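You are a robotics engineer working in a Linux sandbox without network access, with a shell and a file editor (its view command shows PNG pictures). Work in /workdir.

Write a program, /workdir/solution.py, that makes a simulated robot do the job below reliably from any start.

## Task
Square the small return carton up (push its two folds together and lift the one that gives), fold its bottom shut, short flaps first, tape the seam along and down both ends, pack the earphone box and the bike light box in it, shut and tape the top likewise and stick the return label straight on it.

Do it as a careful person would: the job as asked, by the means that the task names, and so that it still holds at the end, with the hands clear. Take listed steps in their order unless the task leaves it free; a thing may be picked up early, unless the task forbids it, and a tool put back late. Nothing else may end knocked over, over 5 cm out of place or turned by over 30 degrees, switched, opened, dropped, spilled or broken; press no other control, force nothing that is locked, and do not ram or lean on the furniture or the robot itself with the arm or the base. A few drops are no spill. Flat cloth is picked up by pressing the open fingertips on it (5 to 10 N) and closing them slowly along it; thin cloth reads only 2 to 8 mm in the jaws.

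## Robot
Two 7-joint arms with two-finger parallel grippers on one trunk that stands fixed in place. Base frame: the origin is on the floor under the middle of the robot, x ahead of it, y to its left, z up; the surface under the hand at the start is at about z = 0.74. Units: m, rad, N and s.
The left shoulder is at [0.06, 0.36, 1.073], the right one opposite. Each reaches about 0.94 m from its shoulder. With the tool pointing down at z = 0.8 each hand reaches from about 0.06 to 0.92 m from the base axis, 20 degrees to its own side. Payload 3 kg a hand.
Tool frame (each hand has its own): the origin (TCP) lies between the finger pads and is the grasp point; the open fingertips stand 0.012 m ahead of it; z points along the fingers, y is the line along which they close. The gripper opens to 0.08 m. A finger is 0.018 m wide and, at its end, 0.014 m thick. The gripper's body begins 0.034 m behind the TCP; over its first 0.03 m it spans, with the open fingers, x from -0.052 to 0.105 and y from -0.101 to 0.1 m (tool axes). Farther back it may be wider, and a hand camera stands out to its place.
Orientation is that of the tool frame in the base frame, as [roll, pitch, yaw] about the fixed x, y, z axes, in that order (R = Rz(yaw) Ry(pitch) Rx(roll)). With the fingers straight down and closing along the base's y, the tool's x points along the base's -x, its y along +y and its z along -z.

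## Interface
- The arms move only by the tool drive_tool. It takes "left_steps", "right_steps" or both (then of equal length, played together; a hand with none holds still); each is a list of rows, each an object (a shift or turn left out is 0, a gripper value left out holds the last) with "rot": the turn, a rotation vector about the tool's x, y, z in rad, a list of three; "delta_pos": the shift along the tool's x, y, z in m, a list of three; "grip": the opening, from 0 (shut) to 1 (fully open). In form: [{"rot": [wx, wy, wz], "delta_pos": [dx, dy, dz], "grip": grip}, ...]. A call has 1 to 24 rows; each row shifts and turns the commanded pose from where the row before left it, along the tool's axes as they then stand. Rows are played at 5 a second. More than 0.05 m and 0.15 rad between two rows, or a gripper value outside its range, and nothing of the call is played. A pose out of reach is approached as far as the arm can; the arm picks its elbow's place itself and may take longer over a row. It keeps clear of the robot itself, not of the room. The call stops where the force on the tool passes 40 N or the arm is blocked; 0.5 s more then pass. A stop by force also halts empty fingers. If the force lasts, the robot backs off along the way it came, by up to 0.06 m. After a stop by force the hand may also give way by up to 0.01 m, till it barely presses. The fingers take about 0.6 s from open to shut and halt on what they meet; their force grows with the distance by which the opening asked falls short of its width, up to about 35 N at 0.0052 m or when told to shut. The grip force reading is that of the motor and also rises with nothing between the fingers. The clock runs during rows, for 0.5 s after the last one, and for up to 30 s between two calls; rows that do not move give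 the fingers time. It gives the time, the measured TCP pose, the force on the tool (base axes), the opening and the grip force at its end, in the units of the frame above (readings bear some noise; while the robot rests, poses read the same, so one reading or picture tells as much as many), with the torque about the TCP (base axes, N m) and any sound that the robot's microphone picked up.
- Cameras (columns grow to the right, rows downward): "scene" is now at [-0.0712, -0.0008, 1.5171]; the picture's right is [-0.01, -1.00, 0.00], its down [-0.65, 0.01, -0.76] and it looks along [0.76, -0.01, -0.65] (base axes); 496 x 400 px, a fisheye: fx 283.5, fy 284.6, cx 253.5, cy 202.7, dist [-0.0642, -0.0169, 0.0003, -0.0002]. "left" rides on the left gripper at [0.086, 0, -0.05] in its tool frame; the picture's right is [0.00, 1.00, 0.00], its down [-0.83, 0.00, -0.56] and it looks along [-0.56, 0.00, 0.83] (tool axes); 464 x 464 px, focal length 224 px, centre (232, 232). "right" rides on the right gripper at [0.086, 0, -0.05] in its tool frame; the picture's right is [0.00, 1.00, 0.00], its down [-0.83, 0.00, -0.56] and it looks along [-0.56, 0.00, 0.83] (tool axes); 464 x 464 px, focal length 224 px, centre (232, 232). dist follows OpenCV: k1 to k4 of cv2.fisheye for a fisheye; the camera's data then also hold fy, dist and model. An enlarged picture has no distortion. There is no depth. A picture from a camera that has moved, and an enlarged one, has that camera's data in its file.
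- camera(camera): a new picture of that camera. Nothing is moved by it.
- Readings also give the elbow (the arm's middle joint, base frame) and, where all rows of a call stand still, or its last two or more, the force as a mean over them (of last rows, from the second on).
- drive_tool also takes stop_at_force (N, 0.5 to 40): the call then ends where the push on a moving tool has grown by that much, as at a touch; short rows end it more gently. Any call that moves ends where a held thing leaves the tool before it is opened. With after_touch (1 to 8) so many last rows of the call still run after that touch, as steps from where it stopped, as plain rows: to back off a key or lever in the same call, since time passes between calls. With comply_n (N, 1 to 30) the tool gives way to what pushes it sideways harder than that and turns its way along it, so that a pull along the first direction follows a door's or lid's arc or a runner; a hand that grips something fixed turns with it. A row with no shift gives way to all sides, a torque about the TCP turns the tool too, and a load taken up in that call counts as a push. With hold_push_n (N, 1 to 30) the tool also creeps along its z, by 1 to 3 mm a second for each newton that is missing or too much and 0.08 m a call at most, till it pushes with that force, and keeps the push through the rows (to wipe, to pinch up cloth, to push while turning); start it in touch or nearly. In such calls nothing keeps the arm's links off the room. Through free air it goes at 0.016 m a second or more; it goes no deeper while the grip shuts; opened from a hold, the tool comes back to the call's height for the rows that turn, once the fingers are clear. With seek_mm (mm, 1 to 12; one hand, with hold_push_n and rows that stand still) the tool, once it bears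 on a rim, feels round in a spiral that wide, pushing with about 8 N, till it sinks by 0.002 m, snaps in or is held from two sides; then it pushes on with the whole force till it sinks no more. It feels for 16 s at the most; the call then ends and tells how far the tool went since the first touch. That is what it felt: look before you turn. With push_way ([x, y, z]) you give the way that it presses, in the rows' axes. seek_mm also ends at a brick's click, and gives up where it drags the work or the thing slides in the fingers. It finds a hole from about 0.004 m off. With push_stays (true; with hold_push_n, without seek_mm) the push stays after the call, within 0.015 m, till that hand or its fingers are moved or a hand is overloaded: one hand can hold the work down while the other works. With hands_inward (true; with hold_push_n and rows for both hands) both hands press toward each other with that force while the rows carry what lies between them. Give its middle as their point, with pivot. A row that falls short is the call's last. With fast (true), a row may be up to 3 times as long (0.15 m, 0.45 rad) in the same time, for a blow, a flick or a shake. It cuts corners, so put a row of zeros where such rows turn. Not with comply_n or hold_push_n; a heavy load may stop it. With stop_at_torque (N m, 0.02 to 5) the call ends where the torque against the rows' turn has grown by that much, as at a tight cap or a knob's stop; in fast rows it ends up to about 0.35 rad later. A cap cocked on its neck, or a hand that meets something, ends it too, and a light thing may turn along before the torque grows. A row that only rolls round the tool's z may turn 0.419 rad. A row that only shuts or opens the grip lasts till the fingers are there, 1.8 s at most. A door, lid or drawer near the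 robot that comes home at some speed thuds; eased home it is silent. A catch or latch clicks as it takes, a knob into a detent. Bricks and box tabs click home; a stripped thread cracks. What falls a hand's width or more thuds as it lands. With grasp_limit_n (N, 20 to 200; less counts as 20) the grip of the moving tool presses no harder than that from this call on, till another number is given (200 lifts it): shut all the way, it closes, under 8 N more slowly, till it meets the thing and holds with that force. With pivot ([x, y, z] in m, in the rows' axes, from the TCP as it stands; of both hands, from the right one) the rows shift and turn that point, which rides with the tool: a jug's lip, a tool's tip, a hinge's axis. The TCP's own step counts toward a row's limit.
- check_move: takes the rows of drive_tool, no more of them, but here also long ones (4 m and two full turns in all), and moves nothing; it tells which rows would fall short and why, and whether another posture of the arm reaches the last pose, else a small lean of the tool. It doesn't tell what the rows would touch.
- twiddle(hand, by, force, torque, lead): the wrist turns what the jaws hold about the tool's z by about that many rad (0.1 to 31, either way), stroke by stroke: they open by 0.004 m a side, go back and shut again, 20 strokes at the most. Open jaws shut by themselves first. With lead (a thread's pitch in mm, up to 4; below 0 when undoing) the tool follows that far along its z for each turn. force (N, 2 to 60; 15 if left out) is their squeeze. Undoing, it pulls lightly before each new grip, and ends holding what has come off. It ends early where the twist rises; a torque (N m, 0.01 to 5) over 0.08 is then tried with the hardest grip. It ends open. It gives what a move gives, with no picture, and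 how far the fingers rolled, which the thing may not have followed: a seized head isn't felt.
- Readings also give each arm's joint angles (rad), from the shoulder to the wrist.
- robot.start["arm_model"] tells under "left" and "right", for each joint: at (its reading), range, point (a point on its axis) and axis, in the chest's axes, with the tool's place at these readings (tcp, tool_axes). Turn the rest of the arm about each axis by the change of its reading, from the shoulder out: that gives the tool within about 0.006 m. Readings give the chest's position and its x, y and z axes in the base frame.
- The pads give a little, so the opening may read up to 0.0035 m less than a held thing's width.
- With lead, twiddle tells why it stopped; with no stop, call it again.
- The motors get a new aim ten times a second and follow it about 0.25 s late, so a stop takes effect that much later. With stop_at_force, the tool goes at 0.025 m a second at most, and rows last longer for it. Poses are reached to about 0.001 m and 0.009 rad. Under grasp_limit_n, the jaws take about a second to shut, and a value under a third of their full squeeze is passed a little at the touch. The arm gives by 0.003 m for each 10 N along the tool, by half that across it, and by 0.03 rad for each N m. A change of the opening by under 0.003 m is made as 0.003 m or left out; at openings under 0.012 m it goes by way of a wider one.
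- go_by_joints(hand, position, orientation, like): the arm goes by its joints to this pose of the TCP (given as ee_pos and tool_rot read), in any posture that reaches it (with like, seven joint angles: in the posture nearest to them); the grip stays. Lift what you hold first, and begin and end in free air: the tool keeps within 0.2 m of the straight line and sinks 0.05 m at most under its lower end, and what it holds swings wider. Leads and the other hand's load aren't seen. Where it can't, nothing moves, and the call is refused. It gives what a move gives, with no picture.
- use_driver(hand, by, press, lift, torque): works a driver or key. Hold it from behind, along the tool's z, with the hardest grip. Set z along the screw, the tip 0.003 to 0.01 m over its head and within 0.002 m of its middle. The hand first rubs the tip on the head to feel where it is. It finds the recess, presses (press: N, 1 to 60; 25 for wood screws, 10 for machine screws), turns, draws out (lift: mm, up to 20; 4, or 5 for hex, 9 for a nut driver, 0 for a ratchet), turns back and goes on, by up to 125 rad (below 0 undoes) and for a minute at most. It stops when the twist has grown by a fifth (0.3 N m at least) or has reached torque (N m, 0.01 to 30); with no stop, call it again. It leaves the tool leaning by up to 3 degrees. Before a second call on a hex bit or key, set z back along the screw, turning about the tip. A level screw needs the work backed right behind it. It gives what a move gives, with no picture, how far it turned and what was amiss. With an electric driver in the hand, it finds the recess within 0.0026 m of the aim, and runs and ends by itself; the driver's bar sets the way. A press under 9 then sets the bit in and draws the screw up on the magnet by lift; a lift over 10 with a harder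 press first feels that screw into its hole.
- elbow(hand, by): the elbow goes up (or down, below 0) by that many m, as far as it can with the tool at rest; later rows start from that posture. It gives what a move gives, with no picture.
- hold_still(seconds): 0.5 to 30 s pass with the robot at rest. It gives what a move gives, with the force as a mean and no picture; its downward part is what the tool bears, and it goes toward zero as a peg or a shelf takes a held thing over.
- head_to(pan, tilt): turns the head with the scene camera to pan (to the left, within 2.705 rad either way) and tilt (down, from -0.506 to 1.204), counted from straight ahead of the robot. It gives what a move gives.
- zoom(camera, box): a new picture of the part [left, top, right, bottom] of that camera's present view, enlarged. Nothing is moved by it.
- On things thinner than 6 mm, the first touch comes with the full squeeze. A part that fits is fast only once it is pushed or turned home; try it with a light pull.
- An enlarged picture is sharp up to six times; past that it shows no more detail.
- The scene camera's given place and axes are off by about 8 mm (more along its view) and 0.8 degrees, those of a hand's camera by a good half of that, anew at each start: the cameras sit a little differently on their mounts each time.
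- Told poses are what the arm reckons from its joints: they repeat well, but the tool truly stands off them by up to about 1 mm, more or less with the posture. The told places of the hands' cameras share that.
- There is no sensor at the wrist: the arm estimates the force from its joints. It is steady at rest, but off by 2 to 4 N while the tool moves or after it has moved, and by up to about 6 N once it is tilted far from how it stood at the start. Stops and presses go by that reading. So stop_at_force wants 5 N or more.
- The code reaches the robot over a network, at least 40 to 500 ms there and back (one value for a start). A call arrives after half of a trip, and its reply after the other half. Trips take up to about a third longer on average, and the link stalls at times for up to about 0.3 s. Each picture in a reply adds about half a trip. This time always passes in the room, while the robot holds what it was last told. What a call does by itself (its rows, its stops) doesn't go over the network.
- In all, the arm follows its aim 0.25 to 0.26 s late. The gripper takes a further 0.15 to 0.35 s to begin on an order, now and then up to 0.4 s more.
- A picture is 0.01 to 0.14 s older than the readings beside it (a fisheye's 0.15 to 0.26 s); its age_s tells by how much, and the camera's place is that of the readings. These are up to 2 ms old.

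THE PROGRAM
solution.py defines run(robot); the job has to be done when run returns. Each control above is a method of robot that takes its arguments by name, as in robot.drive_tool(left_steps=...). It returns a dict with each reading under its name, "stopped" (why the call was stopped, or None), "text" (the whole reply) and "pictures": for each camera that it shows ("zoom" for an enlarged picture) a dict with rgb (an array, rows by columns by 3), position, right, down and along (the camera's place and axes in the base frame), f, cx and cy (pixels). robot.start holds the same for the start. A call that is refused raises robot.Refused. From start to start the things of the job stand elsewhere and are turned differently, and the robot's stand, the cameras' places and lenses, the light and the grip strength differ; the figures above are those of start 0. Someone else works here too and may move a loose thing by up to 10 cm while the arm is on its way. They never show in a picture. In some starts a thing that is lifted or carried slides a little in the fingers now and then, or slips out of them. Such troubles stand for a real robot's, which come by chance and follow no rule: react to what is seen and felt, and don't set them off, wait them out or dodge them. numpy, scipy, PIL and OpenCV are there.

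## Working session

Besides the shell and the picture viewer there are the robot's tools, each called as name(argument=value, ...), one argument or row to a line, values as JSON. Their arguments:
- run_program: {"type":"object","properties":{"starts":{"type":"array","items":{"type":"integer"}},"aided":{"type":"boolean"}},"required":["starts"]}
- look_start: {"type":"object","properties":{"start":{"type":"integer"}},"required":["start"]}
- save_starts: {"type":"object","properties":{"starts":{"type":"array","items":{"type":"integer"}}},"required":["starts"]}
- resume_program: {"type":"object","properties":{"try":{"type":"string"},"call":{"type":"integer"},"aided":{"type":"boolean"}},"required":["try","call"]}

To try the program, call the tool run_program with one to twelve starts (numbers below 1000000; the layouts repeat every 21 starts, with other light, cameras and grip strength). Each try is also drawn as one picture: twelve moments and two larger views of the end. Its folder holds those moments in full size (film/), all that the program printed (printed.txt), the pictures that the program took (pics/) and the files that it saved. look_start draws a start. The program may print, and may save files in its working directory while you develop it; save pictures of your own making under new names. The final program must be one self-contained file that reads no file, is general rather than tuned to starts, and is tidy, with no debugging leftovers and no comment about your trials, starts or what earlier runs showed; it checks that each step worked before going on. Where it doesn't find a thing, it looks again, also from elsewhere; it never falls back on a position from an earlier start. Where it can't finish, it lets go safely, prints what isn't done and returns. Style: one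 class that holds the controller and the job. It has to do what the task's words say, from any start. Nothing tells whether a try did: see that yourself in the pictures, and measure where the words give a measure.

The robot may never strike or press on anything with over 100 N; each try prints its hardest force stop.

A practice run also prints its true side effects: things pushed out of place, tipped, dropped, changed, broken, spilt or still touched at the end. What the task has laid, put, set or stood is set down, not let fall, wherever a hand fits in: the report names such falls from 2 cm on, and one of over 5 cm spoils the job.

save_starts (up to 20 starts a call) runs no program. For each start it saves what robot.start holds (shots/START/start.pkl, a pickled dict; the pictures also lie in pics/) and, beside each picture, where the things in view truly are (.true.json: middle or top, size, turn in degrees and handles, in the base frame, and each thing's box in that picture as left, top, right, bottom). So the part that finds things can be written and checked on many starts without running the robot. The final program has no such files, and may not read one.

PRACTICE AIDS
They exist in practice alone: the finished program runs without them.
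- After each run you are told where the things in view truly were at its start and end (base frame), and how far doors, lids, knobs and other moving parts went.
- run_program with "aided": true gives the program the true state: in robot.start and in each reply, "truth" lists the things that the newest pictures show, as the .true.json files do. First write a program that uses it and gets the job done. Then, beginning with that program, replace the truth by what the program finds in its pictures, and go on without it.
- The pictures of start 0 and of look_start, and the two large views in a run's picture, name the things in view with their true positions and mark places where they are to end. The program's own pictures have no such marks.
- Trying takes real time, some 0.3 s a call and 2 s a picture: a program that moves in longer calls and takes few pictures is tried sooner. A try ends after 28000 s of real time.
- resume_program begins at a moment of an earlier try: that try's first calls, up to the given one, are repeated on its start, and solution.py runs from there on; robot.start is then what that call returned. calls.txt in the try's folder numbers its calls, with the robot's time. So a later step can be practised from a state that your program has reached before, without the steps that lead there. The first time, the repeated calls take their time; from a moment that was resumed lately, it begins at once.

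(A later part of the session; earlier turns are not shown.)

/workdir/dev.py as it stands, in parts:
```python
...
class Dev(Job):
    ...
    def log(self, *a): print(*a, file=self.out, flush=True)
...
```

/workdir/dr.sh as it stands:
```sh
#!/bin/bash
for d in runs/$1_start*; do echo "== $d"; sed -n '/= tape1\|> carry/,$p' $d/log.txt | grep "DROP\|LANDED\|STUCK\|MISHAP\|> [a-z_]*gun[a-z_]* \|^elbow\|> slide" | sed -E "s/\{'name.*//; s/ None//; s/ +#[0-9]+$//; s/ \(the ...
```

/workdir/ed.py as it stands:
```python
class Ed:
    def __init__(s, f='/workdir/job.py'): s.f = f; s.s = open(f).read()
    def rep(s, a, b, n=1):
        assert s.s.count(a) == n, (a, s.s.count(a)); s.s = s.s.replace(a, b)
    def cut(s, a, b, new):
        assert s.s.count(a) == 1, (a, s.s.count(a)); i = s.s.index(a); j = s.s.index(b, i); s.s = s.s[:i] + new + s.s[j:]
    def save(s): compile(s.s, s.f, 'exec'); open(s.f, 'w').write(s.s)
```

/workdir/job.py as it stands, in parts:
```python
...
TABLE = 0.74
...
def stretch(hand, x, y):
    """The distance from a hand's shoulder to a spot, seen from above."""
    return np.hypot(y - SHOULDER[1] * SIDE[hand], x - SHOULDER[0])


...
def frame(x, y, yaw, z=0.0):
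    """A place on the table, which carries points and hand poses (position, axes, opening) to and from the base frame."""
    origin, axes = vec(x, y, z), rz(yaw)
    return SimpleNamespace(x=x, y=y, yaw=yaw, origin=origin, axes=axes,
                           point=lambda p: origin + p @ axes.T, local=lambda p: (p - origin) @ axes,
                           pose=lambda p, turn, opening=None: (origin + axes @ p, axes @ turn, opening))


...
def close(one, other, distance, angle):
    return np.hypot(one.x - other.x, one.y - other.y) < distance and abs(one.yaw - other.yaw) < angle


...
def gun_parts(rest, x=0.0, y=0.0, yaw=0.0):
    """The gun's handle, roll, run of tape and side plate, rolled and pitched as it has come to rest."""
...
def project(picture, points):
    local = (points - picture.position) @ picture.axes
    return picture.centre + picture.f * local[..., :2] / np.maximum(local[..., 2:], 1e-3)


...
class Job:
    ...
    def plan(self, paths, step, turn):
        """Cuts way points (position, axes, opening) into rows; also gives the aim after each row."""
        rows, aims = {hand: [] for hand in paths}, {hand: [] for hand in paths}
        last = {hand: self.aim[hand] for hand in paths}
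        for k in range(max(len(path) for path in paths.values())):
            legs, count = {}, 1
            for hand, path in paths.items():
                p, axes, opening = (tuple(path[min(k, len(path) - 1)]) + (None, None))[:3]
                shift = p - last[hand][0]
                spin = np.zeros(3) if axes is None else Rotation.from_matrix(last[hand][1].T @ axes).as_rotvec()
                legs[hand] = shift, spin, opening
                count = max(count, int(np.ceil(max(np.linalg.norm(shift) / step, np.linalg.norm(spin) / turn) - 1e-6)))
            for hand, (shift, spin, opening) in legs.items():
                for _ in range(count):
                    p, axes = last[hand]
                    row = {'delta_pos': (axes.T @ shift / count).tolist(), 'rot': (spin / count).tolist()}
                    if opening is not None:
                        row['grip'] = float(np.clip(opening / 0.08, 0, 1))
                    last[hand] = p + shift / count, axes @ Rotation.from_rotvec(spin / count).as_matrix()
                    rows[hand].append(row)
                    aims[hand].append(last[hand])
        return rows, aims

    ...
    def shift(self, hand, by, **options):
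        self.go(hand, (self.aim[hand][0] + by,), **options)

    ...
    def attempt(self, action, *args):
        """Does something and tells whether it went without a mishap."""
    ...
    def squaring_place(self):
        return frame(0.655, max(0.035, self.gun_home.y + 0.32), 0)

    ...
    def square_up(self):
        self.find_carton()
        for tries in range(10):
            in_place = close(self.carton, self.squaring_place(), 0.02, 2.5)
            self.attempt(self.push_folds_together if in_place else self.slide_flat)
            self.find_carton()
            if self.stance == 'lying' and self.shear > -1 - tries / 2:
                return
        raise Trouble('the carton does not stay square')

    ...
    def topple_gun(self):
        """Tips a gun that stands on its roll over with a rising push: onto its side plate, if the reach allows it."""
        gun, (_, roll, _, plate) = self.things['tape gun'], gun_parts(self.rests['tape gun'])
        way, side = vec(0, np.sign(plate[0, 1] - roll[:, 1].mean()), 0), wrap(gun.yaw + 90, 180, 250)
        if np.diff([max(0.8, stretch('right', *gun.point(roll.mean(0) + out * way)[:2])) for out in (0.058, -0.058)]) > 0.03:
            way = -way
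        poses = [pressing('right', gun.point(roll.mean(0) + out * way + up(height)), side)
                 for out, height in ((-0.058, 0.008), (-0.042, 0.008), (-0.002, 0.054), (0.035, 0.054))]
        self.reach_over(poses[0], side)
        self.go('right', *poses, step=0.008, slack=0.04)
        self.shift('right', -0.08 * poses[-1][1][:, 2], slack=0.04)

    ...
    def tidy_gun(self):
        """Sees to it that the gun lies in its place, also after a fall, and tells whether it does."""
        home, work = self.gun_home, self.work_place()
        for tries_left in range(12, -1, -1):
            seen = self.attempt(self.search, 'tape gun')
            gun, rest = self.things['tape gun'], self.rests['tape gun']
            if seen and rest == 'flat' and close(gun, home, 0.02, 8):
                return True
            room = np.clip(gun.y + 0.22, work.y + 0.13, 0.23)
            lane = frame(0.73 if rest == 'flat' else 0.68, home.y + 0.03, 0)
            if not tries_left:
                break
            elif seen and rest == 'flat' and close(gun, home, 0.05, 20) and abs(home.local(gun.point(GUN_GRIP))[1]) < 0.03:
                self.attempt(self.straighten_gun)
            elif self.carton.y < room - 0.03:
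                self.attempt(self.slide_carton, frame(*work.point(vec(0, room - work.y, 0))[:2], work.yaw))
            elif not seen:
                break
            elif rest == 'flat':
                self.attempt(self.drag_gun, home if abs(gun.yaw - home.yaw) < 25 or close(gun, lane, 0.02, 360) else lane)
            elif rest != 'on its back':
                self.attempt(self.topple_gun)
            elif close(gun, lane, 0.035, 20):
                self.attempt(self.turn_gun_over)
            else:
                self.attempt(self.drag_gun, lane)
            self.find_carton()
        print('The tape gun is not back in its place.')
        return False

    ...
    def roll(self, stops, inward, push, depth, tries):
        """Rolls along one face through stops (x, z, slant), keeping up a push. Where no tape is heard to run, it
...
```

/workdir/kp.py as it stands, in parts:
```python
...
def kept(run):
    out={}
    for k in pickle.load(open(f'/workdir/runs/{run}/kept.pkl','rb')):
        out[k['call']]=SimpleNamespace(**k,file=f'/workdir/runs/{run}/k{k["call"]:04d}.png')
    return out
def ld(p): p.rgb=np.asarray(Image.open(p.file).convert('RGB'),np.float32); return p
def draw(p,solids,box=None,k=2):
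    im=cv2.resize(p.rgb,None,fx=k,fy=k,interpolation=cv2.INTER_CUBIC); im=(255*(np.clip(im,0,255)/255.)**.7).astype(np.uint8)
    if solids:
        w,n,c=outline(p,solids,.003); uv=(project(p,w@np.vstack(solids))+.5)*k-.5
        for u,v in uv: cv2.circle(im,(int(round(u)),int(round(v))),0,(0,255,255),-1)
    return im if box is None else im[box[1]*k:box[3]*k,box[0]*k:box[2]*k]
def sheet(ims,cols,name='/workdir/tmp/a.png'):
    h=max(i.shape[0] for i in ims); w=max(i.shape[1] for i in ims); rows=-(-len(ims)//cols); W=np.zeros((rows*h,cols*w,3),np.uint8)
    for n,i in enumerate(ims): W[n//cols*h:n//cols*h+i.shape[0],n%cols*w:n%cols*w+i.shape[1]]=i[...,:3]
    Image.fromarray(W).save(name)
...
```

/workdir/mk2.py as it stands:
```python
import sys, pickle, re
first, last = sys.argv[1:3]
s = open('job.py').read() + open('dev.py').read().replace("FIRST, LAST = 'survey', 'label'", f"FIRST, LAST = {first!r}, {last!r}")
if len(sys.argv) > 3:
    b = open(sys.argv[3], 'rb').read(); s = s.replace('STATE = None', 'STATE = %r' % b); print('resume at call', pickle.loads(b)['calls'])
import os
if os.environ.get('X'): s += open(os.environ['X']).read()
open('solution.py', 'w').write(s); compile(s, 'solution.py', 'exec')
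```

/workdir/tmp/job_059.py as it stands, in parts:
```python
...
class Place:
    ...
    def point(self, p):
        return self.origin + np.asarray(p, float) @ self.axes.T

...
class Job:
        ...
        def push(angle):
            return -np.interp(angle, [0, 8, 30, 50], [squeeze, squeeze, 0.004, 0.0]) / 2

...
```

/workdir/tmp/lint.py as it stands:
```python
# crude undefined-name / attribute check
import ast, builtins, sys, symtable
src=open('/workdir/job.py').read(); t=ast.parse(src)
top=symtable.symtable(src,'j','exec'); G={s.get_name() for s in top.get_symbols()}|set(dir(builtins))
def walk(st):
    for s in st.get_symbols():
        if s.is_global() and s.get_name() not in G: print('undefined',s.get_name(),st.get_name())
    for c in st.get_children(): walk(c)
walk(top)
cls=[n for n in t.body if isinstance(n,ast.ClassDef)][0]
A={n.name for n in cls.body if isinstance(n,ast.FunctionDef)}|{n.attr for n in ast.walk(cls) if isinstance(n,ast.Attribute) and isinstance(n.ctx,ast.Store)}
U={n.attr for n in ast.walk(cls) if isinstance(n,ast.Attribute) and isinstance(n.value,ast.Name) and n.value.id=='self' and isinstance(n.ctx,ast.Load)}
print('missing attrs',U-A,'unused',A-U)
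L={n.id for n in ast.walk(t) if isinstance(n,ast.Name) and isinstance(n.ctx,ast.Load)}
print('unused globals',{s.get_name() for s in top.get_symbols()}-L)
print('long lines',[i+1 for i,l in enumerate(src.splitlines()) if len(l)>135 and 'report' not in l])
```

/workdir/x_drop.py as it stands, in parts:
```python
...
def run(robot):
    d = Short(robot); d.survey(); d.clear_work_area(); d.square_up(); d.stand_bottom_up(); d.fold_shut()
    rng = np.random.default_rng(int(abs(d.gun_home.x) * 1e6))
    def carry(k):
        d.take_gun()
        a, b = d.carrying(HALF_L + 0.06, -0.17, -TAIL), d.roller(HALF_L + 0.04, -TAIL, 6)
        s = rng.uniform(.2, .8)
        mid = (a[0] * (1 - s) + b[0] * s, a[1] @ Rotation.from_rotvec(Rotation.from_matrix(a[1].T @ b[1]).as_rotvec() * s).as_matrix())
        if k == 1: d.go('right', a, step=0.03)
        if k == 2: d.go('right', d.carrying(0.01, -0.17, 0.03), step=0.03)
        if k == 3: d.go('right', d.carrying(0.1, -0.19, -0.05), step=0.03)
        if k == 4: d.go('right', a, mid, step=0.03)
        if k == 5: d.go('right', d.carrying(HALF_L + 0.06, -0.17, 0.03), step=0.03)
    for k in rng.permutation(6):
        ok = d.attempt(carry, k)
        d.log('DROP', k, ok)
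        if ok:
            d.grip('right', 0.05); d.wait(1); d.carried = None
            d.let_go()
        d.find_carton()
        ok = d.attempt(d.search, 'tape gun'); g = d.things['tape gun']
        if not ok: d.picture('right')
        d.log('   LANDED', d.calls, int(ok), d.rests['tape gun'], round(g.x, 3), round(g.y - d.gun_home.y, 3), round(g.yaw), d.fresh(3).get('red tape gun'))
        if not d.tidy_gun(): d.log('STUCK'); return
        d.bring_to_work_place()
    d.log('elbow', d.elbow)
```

View /workdir/runs/076_start4/film.png

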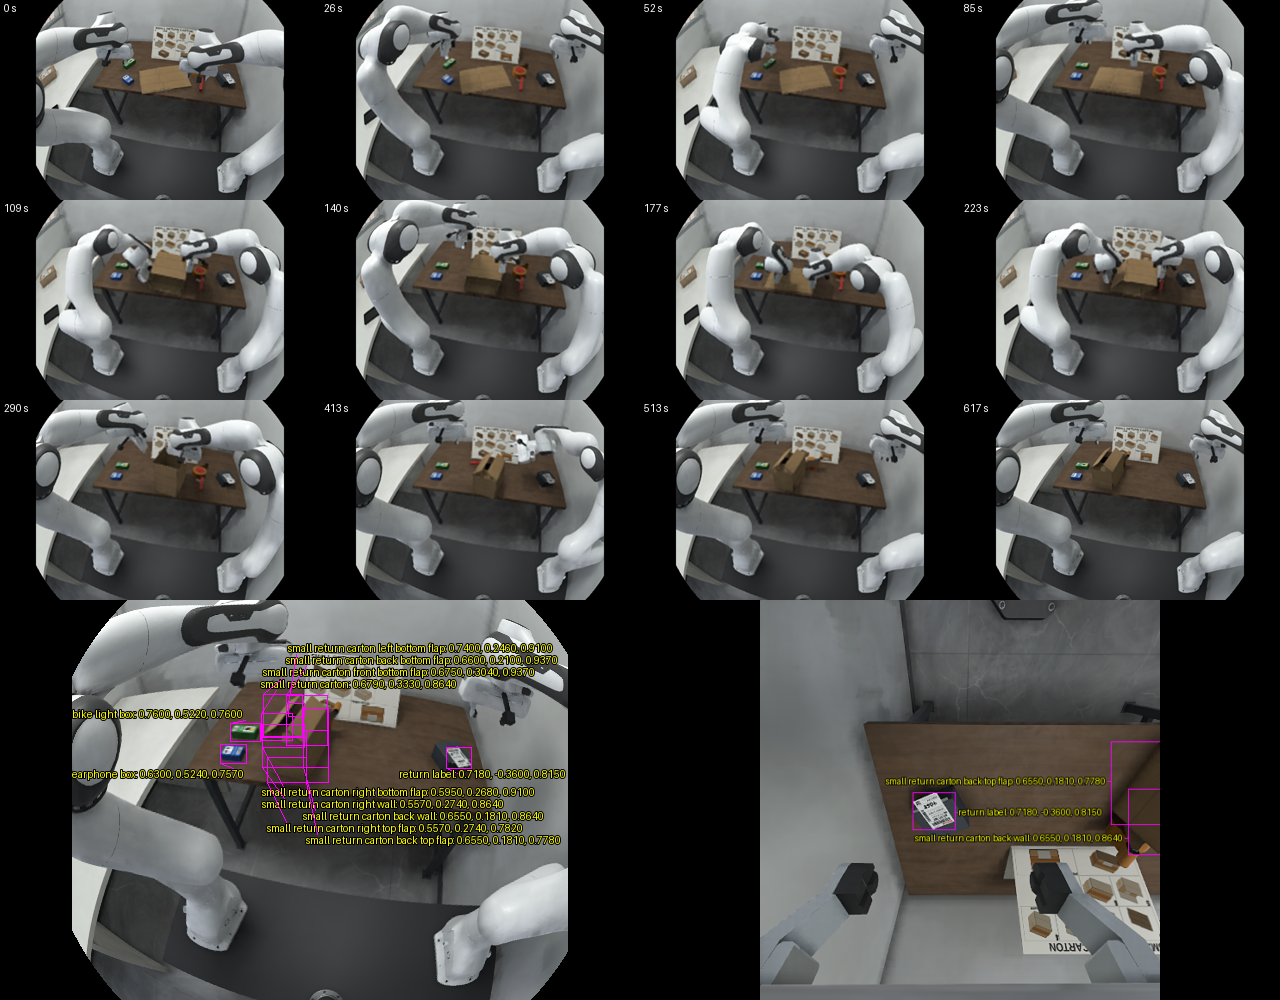

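```bash
cd /workdir && python3 - <<'E'
import sys; sys.path.insert(0,'/workdir')
from ed import Ed
e=Ed()
e.rep("in_place = close(self.carton, self.squaring_place(), 0.02, 2.5)","in_place = self.stance == 'lying' or close(self.carton, self.squaring_place(), 0.02, 2.5)")
e.rep('''"""Cuts way points (position, axes, opening) into rows; also gives the aim after each row."""''',
      '''"""Cuts way points (position, axes, opening) into rows that sink slowly; also gives the aim after each row."""''')
e.rep("""                count = max(count, int(np.ceil(max(np.linalg.norm(shift) / step, np.linalg.norm(spin) / turn) - 1e-6)))
""","""                needed = max(np.linalg.norm(shift) / step, np.linalg.norm(spin) / turn, -shift[2] / 0.015)
                count = max(count, int(np.ceil(needed - 1e-6)))
""")
e.rep('''"""Tips a gun that stands on its roll over with a rising push: onto its side plate, if the reach allows it."""''',
      '''"""Tips a gun that stands on its roll onto its side plate with a rising push."""''')
e.rep("""        if np.diff([max(0.8, stretch('right', *gun.point(roll.mean(0) + out * way)[:2])) for out in (0.058, -0.058)]) > 0.03:
            way = -way
""","")
e.rep("""            elif rest != 'on its back':
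                self.attempt(self.topple_gun)
""","""            elif rest != 'on its back' and stretch('right', gun.x, gun.y) > 0.85:
                self.attempt(self.drag_gun, frame(gun.x - 0.05, max(gun.y - 0.07, lane.y), gun.yaw))
            elif rest != 'on its back':
                self.attempt(self.topple_gun)
""")
e.save()
s=open('x_drop.py').read()
s=s.replace("for k in rng.permutation(6):","for k in (4, 1, 4, 1, 4):")
open('x_drop.py','w').write(s)
E
X=x_drop.py python3 mk2.py survey label && python3 tmp/lint.py
```

```text
missing attrs set() unused {'__init__', 'run', 'set_down'}
unused globals {'run'}
long lines []
```

run_program(
  starts=[1,3,9,16],
  aided=true,
)

```text
start 1: the program ran to its end; ended at 1605 s after 739 calls; force stops 1, the hardest at 40 N; side effects: none; picture: runs/077_start1/film.png
truly, at the start (base frame, m): small return carton middle [0.658, 0.227, 0.742], turned -62.0 degrees; earphone box middle [0.612, 0.441, 0.757], turned 65.0 degrees; small return carton inside top [0.621, 0.207, 0.818], turned -62.0 degrees; bike light box middle [0.643, 0.555, 0.76], turned -48.0 degrees; return label middle [0.635, -0.325, 0.815], turned -113.0 degrees; small return carton back bottom flap middle [0.653, 0.055, 0.751], turned to 0.0 degrees (shut 90.0, open 0.0); small return carton left bottom flap middle [0.569, 0.219, 0.748], turned to 0.0 degrees (shut 90.0, open 0.0); small return carton left wall middle [0.642, 0.258, 0.748], turned to 2.0 degrees (shut 90.0, open 0.0); small return carton front bottom flap middle [0.582, 0.187, 0.742], turned to 0.0 degrees (shut 90.0, open 0.0); small return carton back wall middle [0.729, 0.095, 0.751], turned to 178.0 degrees (shut 90.0, open 0.0); small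 return carton left top flap middle [0.714, 0.297, 0.748], turned to 0.0 degrees (shut 90.0, open 0.0); small return carton back top flap middle [0.805, 0.136, 0.751], turned to 0.0 degrees (shut 90.0, open 0.0); small return carton front top flap middle [0.734, 0.268, 0.742], turned to 0.0 degrees (shut 90.0, open 0.0)
truly, at the end (base frame, m): small return carton middle [0.641, 0.143, 0.864], turned 167.0 degrees; earphone box middle [0.759, 0.499, 0.757], turned -1.0 degrees; bike light box middle [0.643, 0.555, 0.76], turned -48.0 degrees; return label middle [0.635, -0.325, 0.815], turned -113.0 degrees; small return carton back bottom flap middle [0.607, 0.024, 0.936], turned to 51.9 degrees (shut 90.0, open 0.0); small return carton front bottom flap middle [0.634, 0.114, 0.936], turned to 52.1 degrees (shut 90.0, open 0.0); small return carton right bottom flap middle [0.548, 0.084, 0.909], turned to 88.7 degrees (shut 90.0, open 0.0); small return carton back wall middle [0.6, -0.005, 0.864], turned to 92.6 degrees (shut 90.0, open 0.0); small return carton right wall middle [0.511, 0.094, 0.864], turned to 87.4 degrees (shut 90.0, open 0.0); small return carton left bottom flap middle [0.693, 0.054, 0.909], turned to 88.8 degrees (shut 90.0, open 0.0); small return carton right top flap middle [0.512, 0.094, 0.782], turned to 0.0 degrees (shut 90.0, open 0.0); small return carton back top flap middle [0.6, -0.005, 0.778], turned to 0.4 degrees (shut 90.0, open 0.0); small return carton front top flap middle [0.641, 0.142, 0.778], turned to 0.8 degrees (shut 90.0, open 0.0)
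truly, parts that move: small return carton back bottom flap turns from 90 (shut) to 0 (open) degrees: 0 at the start, -5.9 to 89.8 on the way, 51.9 at the end; small return carton left bottom flap turns from 90 (shut) to 0 (open) degrees: 0 at the start, -0.3 to 121.9 on the way, 88.8 at the end; small return carton left wall turns from 90 (shut) to 0 (open) degrees: 2 at the start, 2 to 135 on the way, 87.4 at the end; small return carton front bottom flap turns from 90 (shut) to 0 (open) degrees: 0 at the start, -4.4 to 90 on the way, 52.1 at the end; small return carton back wall turns from 90 (shut) to 0 (open) degrees: 178 at the start, 45 to 178 on the way, 92.6 at the end; small return carton left top flap turns from 90 (shut) to 0 (open) degrees: 0 at the start, 0 to 0 on the way, -0 at the end; small return carton back top flap turns from 90 (shut) to 0 (open) degrees: 0 at the start, -0.3 to 0.5 on the way, 0.4 at the end; small return carton front top flap turns from 90 (shut) to 0 (open) degrees: 0 at the start, 0 to 2.3 on the way, 0.8 at the end
Mishap: forced
Mishap: stopped in row 10 (right hand): the force on the tool passed its limit at 40 N (the readings are from after the stop); the commanded pose is now the measured one

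start 3: the program ran to its end; ended at 898 s after 452 calls; force stops 1, the hardest at 40 N; side effects: none; picture: runs/077_start3/film.png
truly, at the start (base frame, m): earphone box middle [0.612, 0.407, 0.757], turned 27.0 degrees; small return carton inside top [0.653, 0.105, 0.818], turned -90.0 degrees; bike light box middle [0.892, 0.083, 0.76], turned -93.0 degrees; return label middle [0.738, -0.425, 0.815], turned -90.0 degrees; red tape gun middle [0.719, -0.262, 0.769], turned 0.0 degrees; small return carton back bottom flap middle [0.609, -0.045, 0.751], turned to 0.0 degrees (shut 90.0, open 0.0); small return carton back wall middle [0.695, -0.045, 0.751], turned to 178.0 degrees (shut 90.0, open 0.0); small return carton left bottom flap middle [0.613, 0.14, 0.748], turned to 0.0 degrees (shut 90.0, open 0.0); small return carton back top flap middle [0.781, -0.045, 0.751], turned to 0.0 degrees (shut 90.0, open 0.0); small return carton front bottom flap middle [0.609, 0.105, 0.742], turned to 0.0 degrees (shut 90.0, open 0.0); label feeder middle [0.771, -0.425, 0.777], turned -90.0 degrees; small return carton left wall middle [0.695, 0.14, 0.748], turned to 2.0 degrees (shut 90.0, open 0.0); small return carton left top flap middle [0.777, 0.14, 0.748], turned to 0.0 degrees (shut 90.0, open 0.0); small return carton front top flap middle [0.781, 0.105, 0.742], turned to 0.0 degrees (shut 90.0, open 0.0)
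truly, at the end (base frame, m): small return carton middle [0.72, 0.321, 0.864], turned 171.0 degrees; earphone box middle [0.628, 0.46, 0.757], turned 2.0 degrees; bike light box middle [0.759, 0.447, 0.76], turned 0.0 degrees; return label middle [0.738, -0.425, 0.815], turned -90.0 degrees; small return carton front bottom flap middle [0.715, 0.292, 0.936], turned to 50.6 degrees (shut 90.0, open 0.0); small return carton right bottom flap middle [0.631, 0.256, 0.909], turned to 88.7 degrees (shut 90.0, open 0.0); small return carton back bottom flap middle [0.693, 0.199, 0.937], turned to 50.2 degrees (shut 90.0, open 0.0); small return carton right wall middle [0.594, 0.264, 0.864], turned to 87.4 degrees (shut 90.0, open 0.0); small return carton left bottom flap middle [0.777, 0.235, 0.909], turned to 88.7 degrees (shut 90.0, open 0.0); small return carton back wall middle [0.689, 0.17, 0.864], turned to 92.6 degrees (shut 90.0, open 0.0); small return carton front top flap middle [0.72, 0.32, 0.778], turned to 1.6 degrees (shut 90.0, open 0.0); small return carton right top flap middle [0.594, 0.264, 0.782], turned to 0.0 degrees (shut 90.0, open 0.0)
truly, parts that move: small return carton back bottom flap turns from 90 (shut) to 0 (open) degrees: 0 at the start, -6.2 to 87.6 on the way, 50.2 at the end; small return carton back wall turns from 90 (shut) to 0 (open) degrees: 178 at the start, 45 to 178 on the way, 92.6 at the end; small return carton left bottom flap turns from 90 (shut) to 0 (open) degrees: 0 at the start, -0.2 to 122.8 on the way, 88.7 at the end; small return carton back top flap turns from 90 (shut) to 0 (open) degrees: 0 at the start, -0.8 to 0.6 on the way, -0.8 at the end; small return carton front bottom flap turns from 90 (shut)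 to 0 (open) degrees: 0 at the start, -4.6 to 88.2 on the way, 50.6 at the end; small return carton left wall turns from 90 (shut) to 0 (open) degrees: 2 at the start, 2 to 135 on the way, 87.4 at the end; small return carton left top flap turns from 90 (shut) to 0 (open) degrees: 0 at the start, 0 to 0 on the way, -0 at the end; small return carton front top flap turns from 90 (shut) to 0 (open) degrees: 0 at the start, 0 to 2.4 on the way, 1.6 at the end
Mishap: stopped in row 17 (left hand): the force on the tool passed its limit at 40 N (the readings are from after the stop); the commanded pose is now the measured one
Mishap: forced
Mishap: the right hand cannot reach its aim
Mishap: the right hand cannot reach its aim
Mishap: the right hand cannot reach its aim
Mishap: the right hand cannot reach its aim
Mishap: the right hand cannot reach its aim
Mishap: the right hand cannot reach its aim
Mishap: the right hand cannot reach its aim
The tape gun is not back in its place.

start 9: the program ran to its end; ended at 1562 s after 792 calls; force stops 1, the hardest at 40 N; side effects: none; picture: runs/077_start9/film.png
truly, at the start (base frame, m): small return carton middle [0.695, 0.055, 0.742], turned -90.0 degrees; earphone box middle [0.585, 0.317, 0.757], turned 111.0 degrees; small return carton inside top [0.653, 0.055, 0.818], turned -90.0 degrees; bike light box middle [0.826, 0.333, 0.76], turned -40.0 degrees; return label middle [0.738, -0.475, 0.815], turned -90.0 degrees; small return carton back bottom flap middle [0.609, -0.095, 0.751], turned to 0.0 degrees (shut 90.0, open 0.0); red tape gun middle [0.719, -0.312, 0.769], turned 0.0 degrees; small return carton back wall middle [0.695, -0.095, 0.751], turned to 178.0 degrees (shut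 90.0, open 0.0); small return carton left bottom flap middle [0.613, 0.09, 0.748], turned to 0.0 degrees (shut 90.0, open 0.0); small return carton left wall middle [0.695, 0.09, 0.748], turned to 2.0 degrees (shut 90.0, open 0.0); small return carton back top flap middle [0.781, -0.095, 0.751], turned to 0.0 degrees (shut 90.0, open 0.0); small return carton front bottom flap middle [0.609, 0.055, 0.742], turned to 0.0 degrees (shut 90.0, open 0.0); small return carton left top flap middle [0.777, 0.09, 0.748], turned to 0.0 degrees (shut 90.0, open 0.0); label feeder middle [0.771, -0.475, 0.777], turned -90.0 degrees; small return carton front top flap middle [0.781, 0.055, 0.742], turned to 0.0 degrees (shut 90.0, open 0.0)
truly, at the end (base frame, m): small return carton middle [0.649, 0.077, 0.864], turned 162.0 degrees; earphone box middle [0.63, 0.446, 0.757], turned 180.0 degrees; bike light box middle [0.761, 0.445, 0.76], turned 0.0 degrees; return label middle [0.738, -0.475, 0.815], turned -90.0 degrees; small return carton back bottom flap middle [0.604, -0.038, 0.936], turned to 52.2 degrees (shut 90.0, open 0.0); small return carton front bottom flap middle [0.639, 0.049, 0.935], turned to 52.4 degrees (shut 90.0, open 0.0); small return carton right bottom flap middle [0.551, 0.027, 0.909], turned to 88.8 degrees (shut 90.0, open 0.0); small return carton back wall middle [0.595, -0.067, 0.864], turned to 92.6 degrees (shut 90.0, open 0.0); small return carton right wall middle [0.516, 0.04, 0.864], turned to 87.4 degrees (shut 90.0, open 0.0); small return carton left bottom flap middle [0.693, -0.016, 0.909], turned to 88.8 degrees (shut 90.0, open 0.0); small return carton right top flap middle [0.516, 0.04, 0.782], turned to 0.0 degrees (shut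 90.0, open 0.0); small return carton back top flap middle [0.595, -0.066, 0.778], turned to 0.3 degrees (shut 90.0, open 0.0); small return carton front top flap middle [0.648, 0.077, 0.778], turned to 1.0 degrees (shut 90.0, open 0.0)
truly, parts that move: small return carton back bottom flap turns from 90 (shut) to 0 (open) degrees: 0 at the start, -3.2 to 90 on the way, 52.2 at the end; small return carton back wall turns from 90 (shut) to 0 (open) degrees: 178 at the start, 45 to 178 on the way, 92.6 at the end; small return carton left bottom flap turns from 90 (shut) to 0 (open) degrees: 0 at the start, -0.1 to 123 on the way, 88.8 at the end; small return carton left wall turns from 90 (shut) to 0 (open) degrees: 2 at the start, 2 to 135 on the way, 87.4 at the end; small return carton back top flap turns from 90 (shut) to 0 (open) degrees: 0 at the start, -0.1 to 0.9 on the way, 0.3 at the end; small return carton front bottom flap turns from 90 (shut) to 0 (open) degrees: 0 at the start, -2.3 to 90 on the way, 52.4 at the end; small return carton left top flap turns from 90 (shut) to 0 (open) degrees: 0 at the start, 0 to 2 on the way, 1.5 at the end; small return carton front top flap turns from 90 (shut) to 0 (open) degrees: 0 at the start, 0 to 1.8 on the way, 1 at the end
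Mishap: stopped in row 14 (right hand): the force on the tool passed its limit at 40 N (the readings are from after the stop); the commanded pose is now the measured one
Mishap: forced
Mishap: stopped in row 11 (right hand): the held thing left the tool; the commanded pose is now the measured one
Mishap: stopped in row 6 (right hand): the held thing left the tool; the commanded pose is now the measured one
Mishap: stopped in row 6 (right hand): the held thing left the tool; the commanded pose is now the measured one

start 16: the program ran to its end; ended at 896 s after 380 calls; force stops 0; side effects: none; picture: runs/077_start16/film.png
truly, at the start (base frame, m): small return carton middle [0.658, 0.023, 0.742], turned -71.0 degrees; earphone box middle [0.874, 0.115, 0.757], turned 29.0 degrees; small return carton inside top [0.618, 0.01, 0.818], turned -71.0 degrees; bike light box middle [0.725, 0.267, 0.76], turned 105.0 degrees; return label middle [0.627, -0.506, 0.815], turned -86.0 degrees; small return carton back bottom flap middle [0.624, -0.146, 0.751], turned to 0.0 degrees (shut 90.0, open 0.0); red tape gun middle [0.752, -0.32, 0.769], turned -4.0 degrees; small return carton back wall middle [0.706, -0.119, 0.751], turned to 178.0 degrees (shut 90.0, open 0.0); label feeder middle [0.66, -0.503, 0.777], turned -86.0 degrees; small return carton front bottom flap middle [0.576, -0.005, 0.742], turned to 0.0 degrees (shut 90.0, open 0.0); small return carton back top flap middle [0.788, -0.091, 0.751], turned to 0.0 degrees (shut 90.0, open 0.0); small return carton left bottom flap middle [0.568, 0.03, 0.748], turned to 0.0 degrees (shut 90.0, open 0.0); small return carton left top flap middle [0.724, 0.083, 0.748], turned to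 0.0 degrees (shut 90.0, open 0.0); small return carton left wall middle [0.646, 0.057, 0.748], turned to 2.0 degrees (shut 90.0, open 0.0)
truly, at the end (base frame, m): small return carton middle [0.693, 0.202, 0.864], turned 162.0 degrees; earphone box middle [0.759, 0.448, 0.757], turned -1.0 degrees; bike light box middle [0.627, 0.473, 0.76], turned -175.0 degrees; return label middle [0.627, -0.506, 0.815], turned -86.0 degrees; small return carton front bottom flap middle [0.684, 0.173, 0.936], turned to 51.9 degrees (shut 90.0, open 0.0); small return carton right bottom flap middle [0.597, 0.151, 0.909], turned to 88.4 degrees (shut 90.0, open 0.0); small return carton back bottom flap middle [0.651, 0.085, 0.936], turned to 51.8 degrees (shut 90.0, open 0.0); small return carton right wall middle [0.561, 0.163, 0.864], turned to 88.1 degrees (shut 90.0, open 0.0); small return carton left bottom flap middle [0.738, 0.108, 0.909], turned to 88.5 degrees (shut 90.0, open 0.0); small return carton back wall middle [0.642, 0.057, 0.864], turned to 91.9 degrees (shut 90.0, open 0.0); small return carton right top flap middle [0.561, 0.163, 0.782], turned to 0.0 degrees (shut 90.0, open 0.0); small return carton front top flap middle [0.693, 0.201, 0.778], turned to 1.4 degrees (shut 90.0, open 0.0)
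truly, parts that move: small return carton back bottom flap turns from 90 (shut) to 0 (open) degrees: 0 at the start, -3 to 89.8 on the way, 51.8 at the end; small return carton back wall turns from 90 (shut) to 0 (open) degrees: 178 at the start, 45 to 178 on the way, 91.9 at the end; small return carton front bottom flap turns from 90 (shut) to 0 (open) degrees: 0 at the start, -1.9 to 89.8 on the way, 51.9 at the end; small return carton back top flap turns from 90 (shut) to 0 (open) degrees: 0 at the start, -0.6 to 0.3 on the way, 0.1 at the end; small return carton left bottom flap turns from 90 (shut) to 0 (open) degrees: 0 at the start, -0.1 to 121.9 on the way, 88.5 at the end; small return carton left top flap turns from 90 (shut) to 0 (open) degrees: 0 at the start, 0 to 0 on the way, -0 at the end; small return carton left wall turns from 90 (shut) to 0 (open) degrees: 2 at the start, 2 to 135 on the way, 88.1 at the end; small return carton front top flap turns from 90 (shut) to 0 (open) degrees: 0 at the start, 0 to 2.2 on the way, 1.4 at the end
Mishap: forced
The tape gun is not back in its place.
```

```bash
cd /workdir && cat > g.sh <<'E'
#!/bin/bash
# g.sh RUN FROM_PATTERN LINES [WIDTH]
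sed -n "/$2/,\$p" runs/$1/log.txt | grep -v "> park\|view_carton\| False: \|> search" | sed -E 's/ +/ /g; s/\[ /[/g; s/ \]/]/g; s/\. / /g; s/\.\]/]/g; s/array//g; s/\(the readings.*one//; s/out of reach, approached as far as the arm can/OOR/' | cut -c1-${4:-200} | head -$3
E
chmod +x g.sh; for s in 1 3 9 16; do grep "MISHAP stop" runs/077_start$s/log.txt | sed -E 's/\(the readings.*one//; s/; the commanded.*one//' ; grep "lying" runs/077_start$s/log.txt | cut -c1-30 | tr '\n' ' '; echo; done; ./dr.sh 077 | sed 's/!! MISHAP the right hand cannot reach its aim \[drag_gun, go, move\]/OOR/g' | cut -c1-400
```

```text
   !! MISHAP stopped in row 10 (right hand): the force on the tool passed its limit at 40 N  ['drag_gun', 'go', 'move']
[135 #76] match 0.95 -5.8 ('ly [138 #79] match 0.97 -5.6 ('ly [205 #98] match 0.96 2.9 ('lyi 
   !! MISHAP stopped in row 17 (left hand): the force on the tool passed its limit at 40 N  ['draw_box_nearer', 'go', 'move']
[169 #96] match 0.89 -5.5 ('ly [232 #115] match 0.92 2.5 ('ly 
   !! MISHAP stopped in row 14 (right hand): the force on the tool passed its limit at 40 N  ['push_folds_together', 'go', 'move']
   !! MISHAP stopped in row 11 (right hand): the held thing left the tool ['turn_gun_over', 'go', 'move']
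   !! MISHAP stopped in row 6 (right hand): the held thing left the tool ['turn_gun_over', 'go', 'move']
   !! MISHAP stopped in row 6 (right hand): the held thing left the tool ['turn_gun_over', 'go', 'move']
[143 #86] match 0.96 -8.5 ('ly [146 #89] match 0.94 -8.2 ('ly [188 #106] match 0.97 -1.1 ('l 
[198 #98] match 0.94 -5.7 ('ly [201 #101] match 0.91 -4.7 ('l [271 #120] match 0.95 2.6 ('ly 
== runs/077_start1

DROP 4 True;LANDED 178 1 on its back 0.926 0.114 78;slide_carton;drag_gun;drag_gun;drag_gun;turn_gun_over;drag_gun;slide_carton;
DROP 1 True;LANDED 310 1 on its back 0.836 0.165 86;slide_carton;drag_gun;turn_gun_over;drag_gun;slide_carton;
DROP 4 True;LANDED 411 1 flat 0.842 0.283 -123;slide_carton;drag_gun;drag_gun;drag_gun;slide_carton;
DROP 1 True;LANDED 524 1 on its back 0.897 0.158 94;slide_carton;drag_gun;drag_gun;turn_gun_over;drag_gun;!! MISHAP stopped in row 10 (right hand): the force on the tool passed its limit at 40 N [drag_gun, go, move];slide_carton;
DROP 4 True;LANDED 645 1 on its back 0.897 0.224 73;slide_carton;drag_gun;drag_gun;turn_gun_over;drag_gun;slide_carton;elbow (-0.4121, 109);
== runs/077_start16

DROP 4 True;LANDED 207 1 on its edge 0.882 0.126 -131;slide_carton;topple_gun;topple_gun;topple_gun;topple_gun;drag_gun;drag_gun;drag_gun;drag_gun;drag_gun;drag_gun;drag_gun;STUCK;
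== runs/077_start3

DROP 4 True;LANDED 205 1 on its rim 0.869 0.229 -134;slide_carton;drag_gun;drag_gun;drag_gun;drag_gun;drag_gun;OOR;drag_gun;OOR;drag_gun;OOR;drag_gun;OOR;drag_gun;OOR;drag_gun;OOR;drag_gun;OOR;STUCK;
== runs/077_start9

DROP 4 True;LANDED 196 1 on its back 0.884 0.347 108;slide_carton;drag_gun;turn_gun_over;!! MISHAP stopped in row 11 (right hand): the held thing left the tool [turn_gun_over, go, move];drag_gun;turn_gun_over;drag_gun;slide_carton;
DROP 1 True;LANDED 339 1 on its back 0.823 0.213 78;slide_carton;drag_gun;turn_gun_over;!! MISHAP stopped in row 6 (right hand): the held thing left the tool [turn_gun_over, go, move];straighten_gun;slide_carton;
DROP 4 True;LANDED 452 1 on its rim 0.868 0.228 175;slide_carton;drag_gun;topple_gun;drag_gun;drag_gun;drag_gun;drag_gun;slide_carton;
DROP 1 True;LANDED 612 1 on its back 0.795 0.22 93;slide_carton;drag_gun;turn_gun_over;!! MISHAP stopped in row 6 (right hand): the held thing left the tool [turn_gun_over, go, move];drag_gun;slide_carton;
DROP 4 True;LANDED 718 1 on its back 0.851 0.181 51;slide_carton;drag_gun;turn_gun_over;straighten_gun;slide_carton;elbow (-0.4153, 590);
```

```bash
cd /workdir && ./g.sh 077_start16 "LANDED" 60 150 | grep "see\|gun \|topple\|!!" | sed -E 's/ l e\[[^w]*w[0-9.]+//' | head -16; echo;  ./g.sh 077_start3 "LANDED" 60 190 | grep "see\|gun \|topple\|!!" | sed -E 's/ l e\[[^w]*w[0-9.]+//' | head -22; echo; ./g.sh 077_start9 "slide_flat" 10; ./g.sh 077_start3 "draw_box" 10
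```

```text
[480 #209] see tape gun 0.36 0.23 edge: (0.882 -0.186 -131.3)
[510 #223] see tape gun 0.37 0.24 edge: (0.882 -0.186 -131.0)
 > topple_gun #223
[543 #236] see tape gun 0.39 0.22 edge: (0.886 -0.189 -129.1)
 > topple_gun #236
[575 #249] see tape gun 0.40 0.26 edge: (0.890 -0.191 -126.5)
 > topple_gun #249
[608 #262] see tape gun 0.41 0.20 edge: (0.893 -0.194 -124.5)
 > topple_gun #262
[641 #275] see tape gun 0.41 0.23 edge: (0.896 -0.195 -122.6)
 > drag_gun #275
[654 #279] gun pressed: r e[0.4 -0.2 -0.1] F[1 1 0] w55.0
[657 #280] gun drawn: r e[0.5 -0.9 0.5] F[-0 2 0] w55.0
[676 #290] see tape gun 0.41 0.22 edge: (0.895 -0.195 -122.5)
 > drag_gun #290
[690 #294] gun pressed: r e[-0.3 -0.5 -0.9] F[2 0 1] w55.0

[423 #209] see tape gun 0.12 0.11 rim: (0.869 -0.004 -134.3)
[460 #229] see tape gun 0.12 0.11 rim: (0.868 -0.004 -134.3)
 > drag_gun #230
[474 #234] gun pressed: r e[-0.4 -0.3 0.3] F[-0 -1 5] w55.0
[476 #235] gun drawn: r e[-0.4 0.7 -0.2] F[0 1 0] w55.0
[498 #248] see tape gun 0.12 0.16 rim: (0.893 0.027 -120.1)
 > drag_gun #249
[512 #253] gun pressed: r e[0.2 1.1 13.3] F[-6 -5 19] w55.0
[514 #254] gun drawn: r e[0.3 -0.5 0.2] F[-0 1 1] w55.0
[537 #267] see tape gun 0.12 0.15 rim: (0.898 0.038 -116.4)
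 > drag_gun #268
[551 #272] gun pressed: r e[1.1 0.5 11.6] F[-3 -5 17] w55.0
[554 #273] gun drawn: r e[-0.5 0.4 -0.1] F[1 -1 -0] w55.0
[576 #286] see tape gun 0.15 0.17 rim: (0.905 0.056 -110.3)
 > drag_gun #287
[590 #291] gun pressed: r e[0.4 0.2 -0.8] F[2 -2 3] w55.0
[593 #292] gun drawn: r e[0.1 -0.1 -0] F[-0 -1 0] w55.0
[614 #305] see tape gun 0.20 0.22 rim: (0.912 0.123 -102.1)
 > drag_gun #306
 !! 309 right hand OOR: row 5 (row 5: the arm is stretched; short by 0.016 m and 0.0 rad)
 !! 310 right hand OOR: row 3 (row 3: the arm is stretched; short by 0.005 m and 0.0 rad)
 !! MISHAP the right hand cannot reach its aim ['drag_gun', 'go', 'move']

 > slide_flat #60
[100 #69] match 0.94 0.0 ('flat', (0, 0, 0, 0)):
[100 #69] found carton: (0.657 0.035 -0.7) | | back wall [0.654, -0.041, 0.751] -1.1
 > push_folds_together #69
[111 #72] squeezed: l e[0.8 8.3 0.6] F[-2 18 4] w54.7 r e[2.2 -8.7 -0.1] F[-1 -18 2] w54.7
[122 #76] pinned: l e[-0.1 0.3 0.6] F[-0 3 1] w54.9 r e[0.9 -0.3 6.5] F[-3 -3 11] w54.7
 !! 79 stopped in row 14 (right hand): the force on the tool passed its limit at 40 N 
 !! MISHAP stopped in row 14 (right hand): the force on the tool passed its limit at 40 N  ['push_folds_together', 'go', 'move']
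[143 #86] match 0.96 -8.5 ('lying', (0, 0, 0, 0)):
[146 #89] match 0.94 -8.2 ('lying', (0, 0, 0, 0)):
 > draw_box_nearer ('bike light box',) #40
[57 #43] see bike light box 0.58 1.00 flat: (0.890 0.083 176.7) d[2 0] 0.3 tilt 0 z 0.76
[62 #45] box pressed: l e[-0.1 -0.1 2.5] F[-1 2 3] w7.8
 !! 46 stopped in row 17 (left hand): the force on the tool passed its limit at 40 N 
 !! MISHAP stopped in row 17 (left hand): the force on the tool passed its limit at 40 N  ['draw_box_nearer', 'go', 'move']
[77 #52] see bike light box 0.47 0.88 flat: (0.844 0.197 10.4) d[-1.9 -3.3] -0.4 tilt 0 z 0.76
 > move_box ('bike light box',) #53
[85 #56] see bike light box 0.73 0.96 flat: (0.841 0.194 10.5) d[1.5 0.5] -0.5 tilt 0 z 0.76
[90 #58] gripped bike light box: l e[-0.1 0.2 0.2] F[-2 1 0] w45.6 grip 0.0 20.0
[103 #67] see bike light box 0.49 0.94 flat: (0.758 0.452 89.6) d[0.9 -5.4] 0.4 tilt 0 z 0.76
```

```bash
cd /workdir && python3 - <<'E'
import sys; sys.path.insert(0,'/workdir')
from kp import *
ims=[]
for run,call,rest,pl in (('077_start16',223,'on its edge',(0.882,-0.186,-131)),('077_start3',229,'on its rim',(0.868,-0.004,-134.3)),('076_start9',677,'on its rim',(0.830,0.053,-98.7))):
    K=kept(run); p=ld(K[call]); S=gun_parts(rest,*pl)
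    u,v=project(p,np.vstack(S).mean(0)).astype(int); b=[max(u-55,0),max(v-55,0)]; b+= [b[0]+110,b[1]+110]
    ims+= [draw(p,S,b,4)]
    print([np.round(s[:,2].max()-TABLE,3) for s in S], np.round(gun_parts(rest)[3]*1000-[0,0,740]).tolist())
sheet(ims,3)
E
```

```text
[np.float64(0.068), np.float64(0.127), np.float64(0.093), np.float64(0.093)] [[-42.0, -0.0, 32.0], [-39.0, 0.0, 93.0], [71.0, 0.0, 87.0], [157.0, -0.0, 1.0]]
[np.float64(0.066), np.float64(0.105), np.float64(0.152), np.float64(0.16)] [[-51.0, -0.0, 68.0], [-29.0, 0.0, 11.0], [74.0, 0.0, 51.0], [129.0, -0.0, 160.0]]
[np.float64(0.066), np.float64(0.105), np.float64(0.152), np.float64(0.16)] [[-51.0, -0.0, 68.0], [-29.0, 0.0, 11.0], [74.0, 0.0, 51.0], [129.0, -0.0, 160.0]]
```

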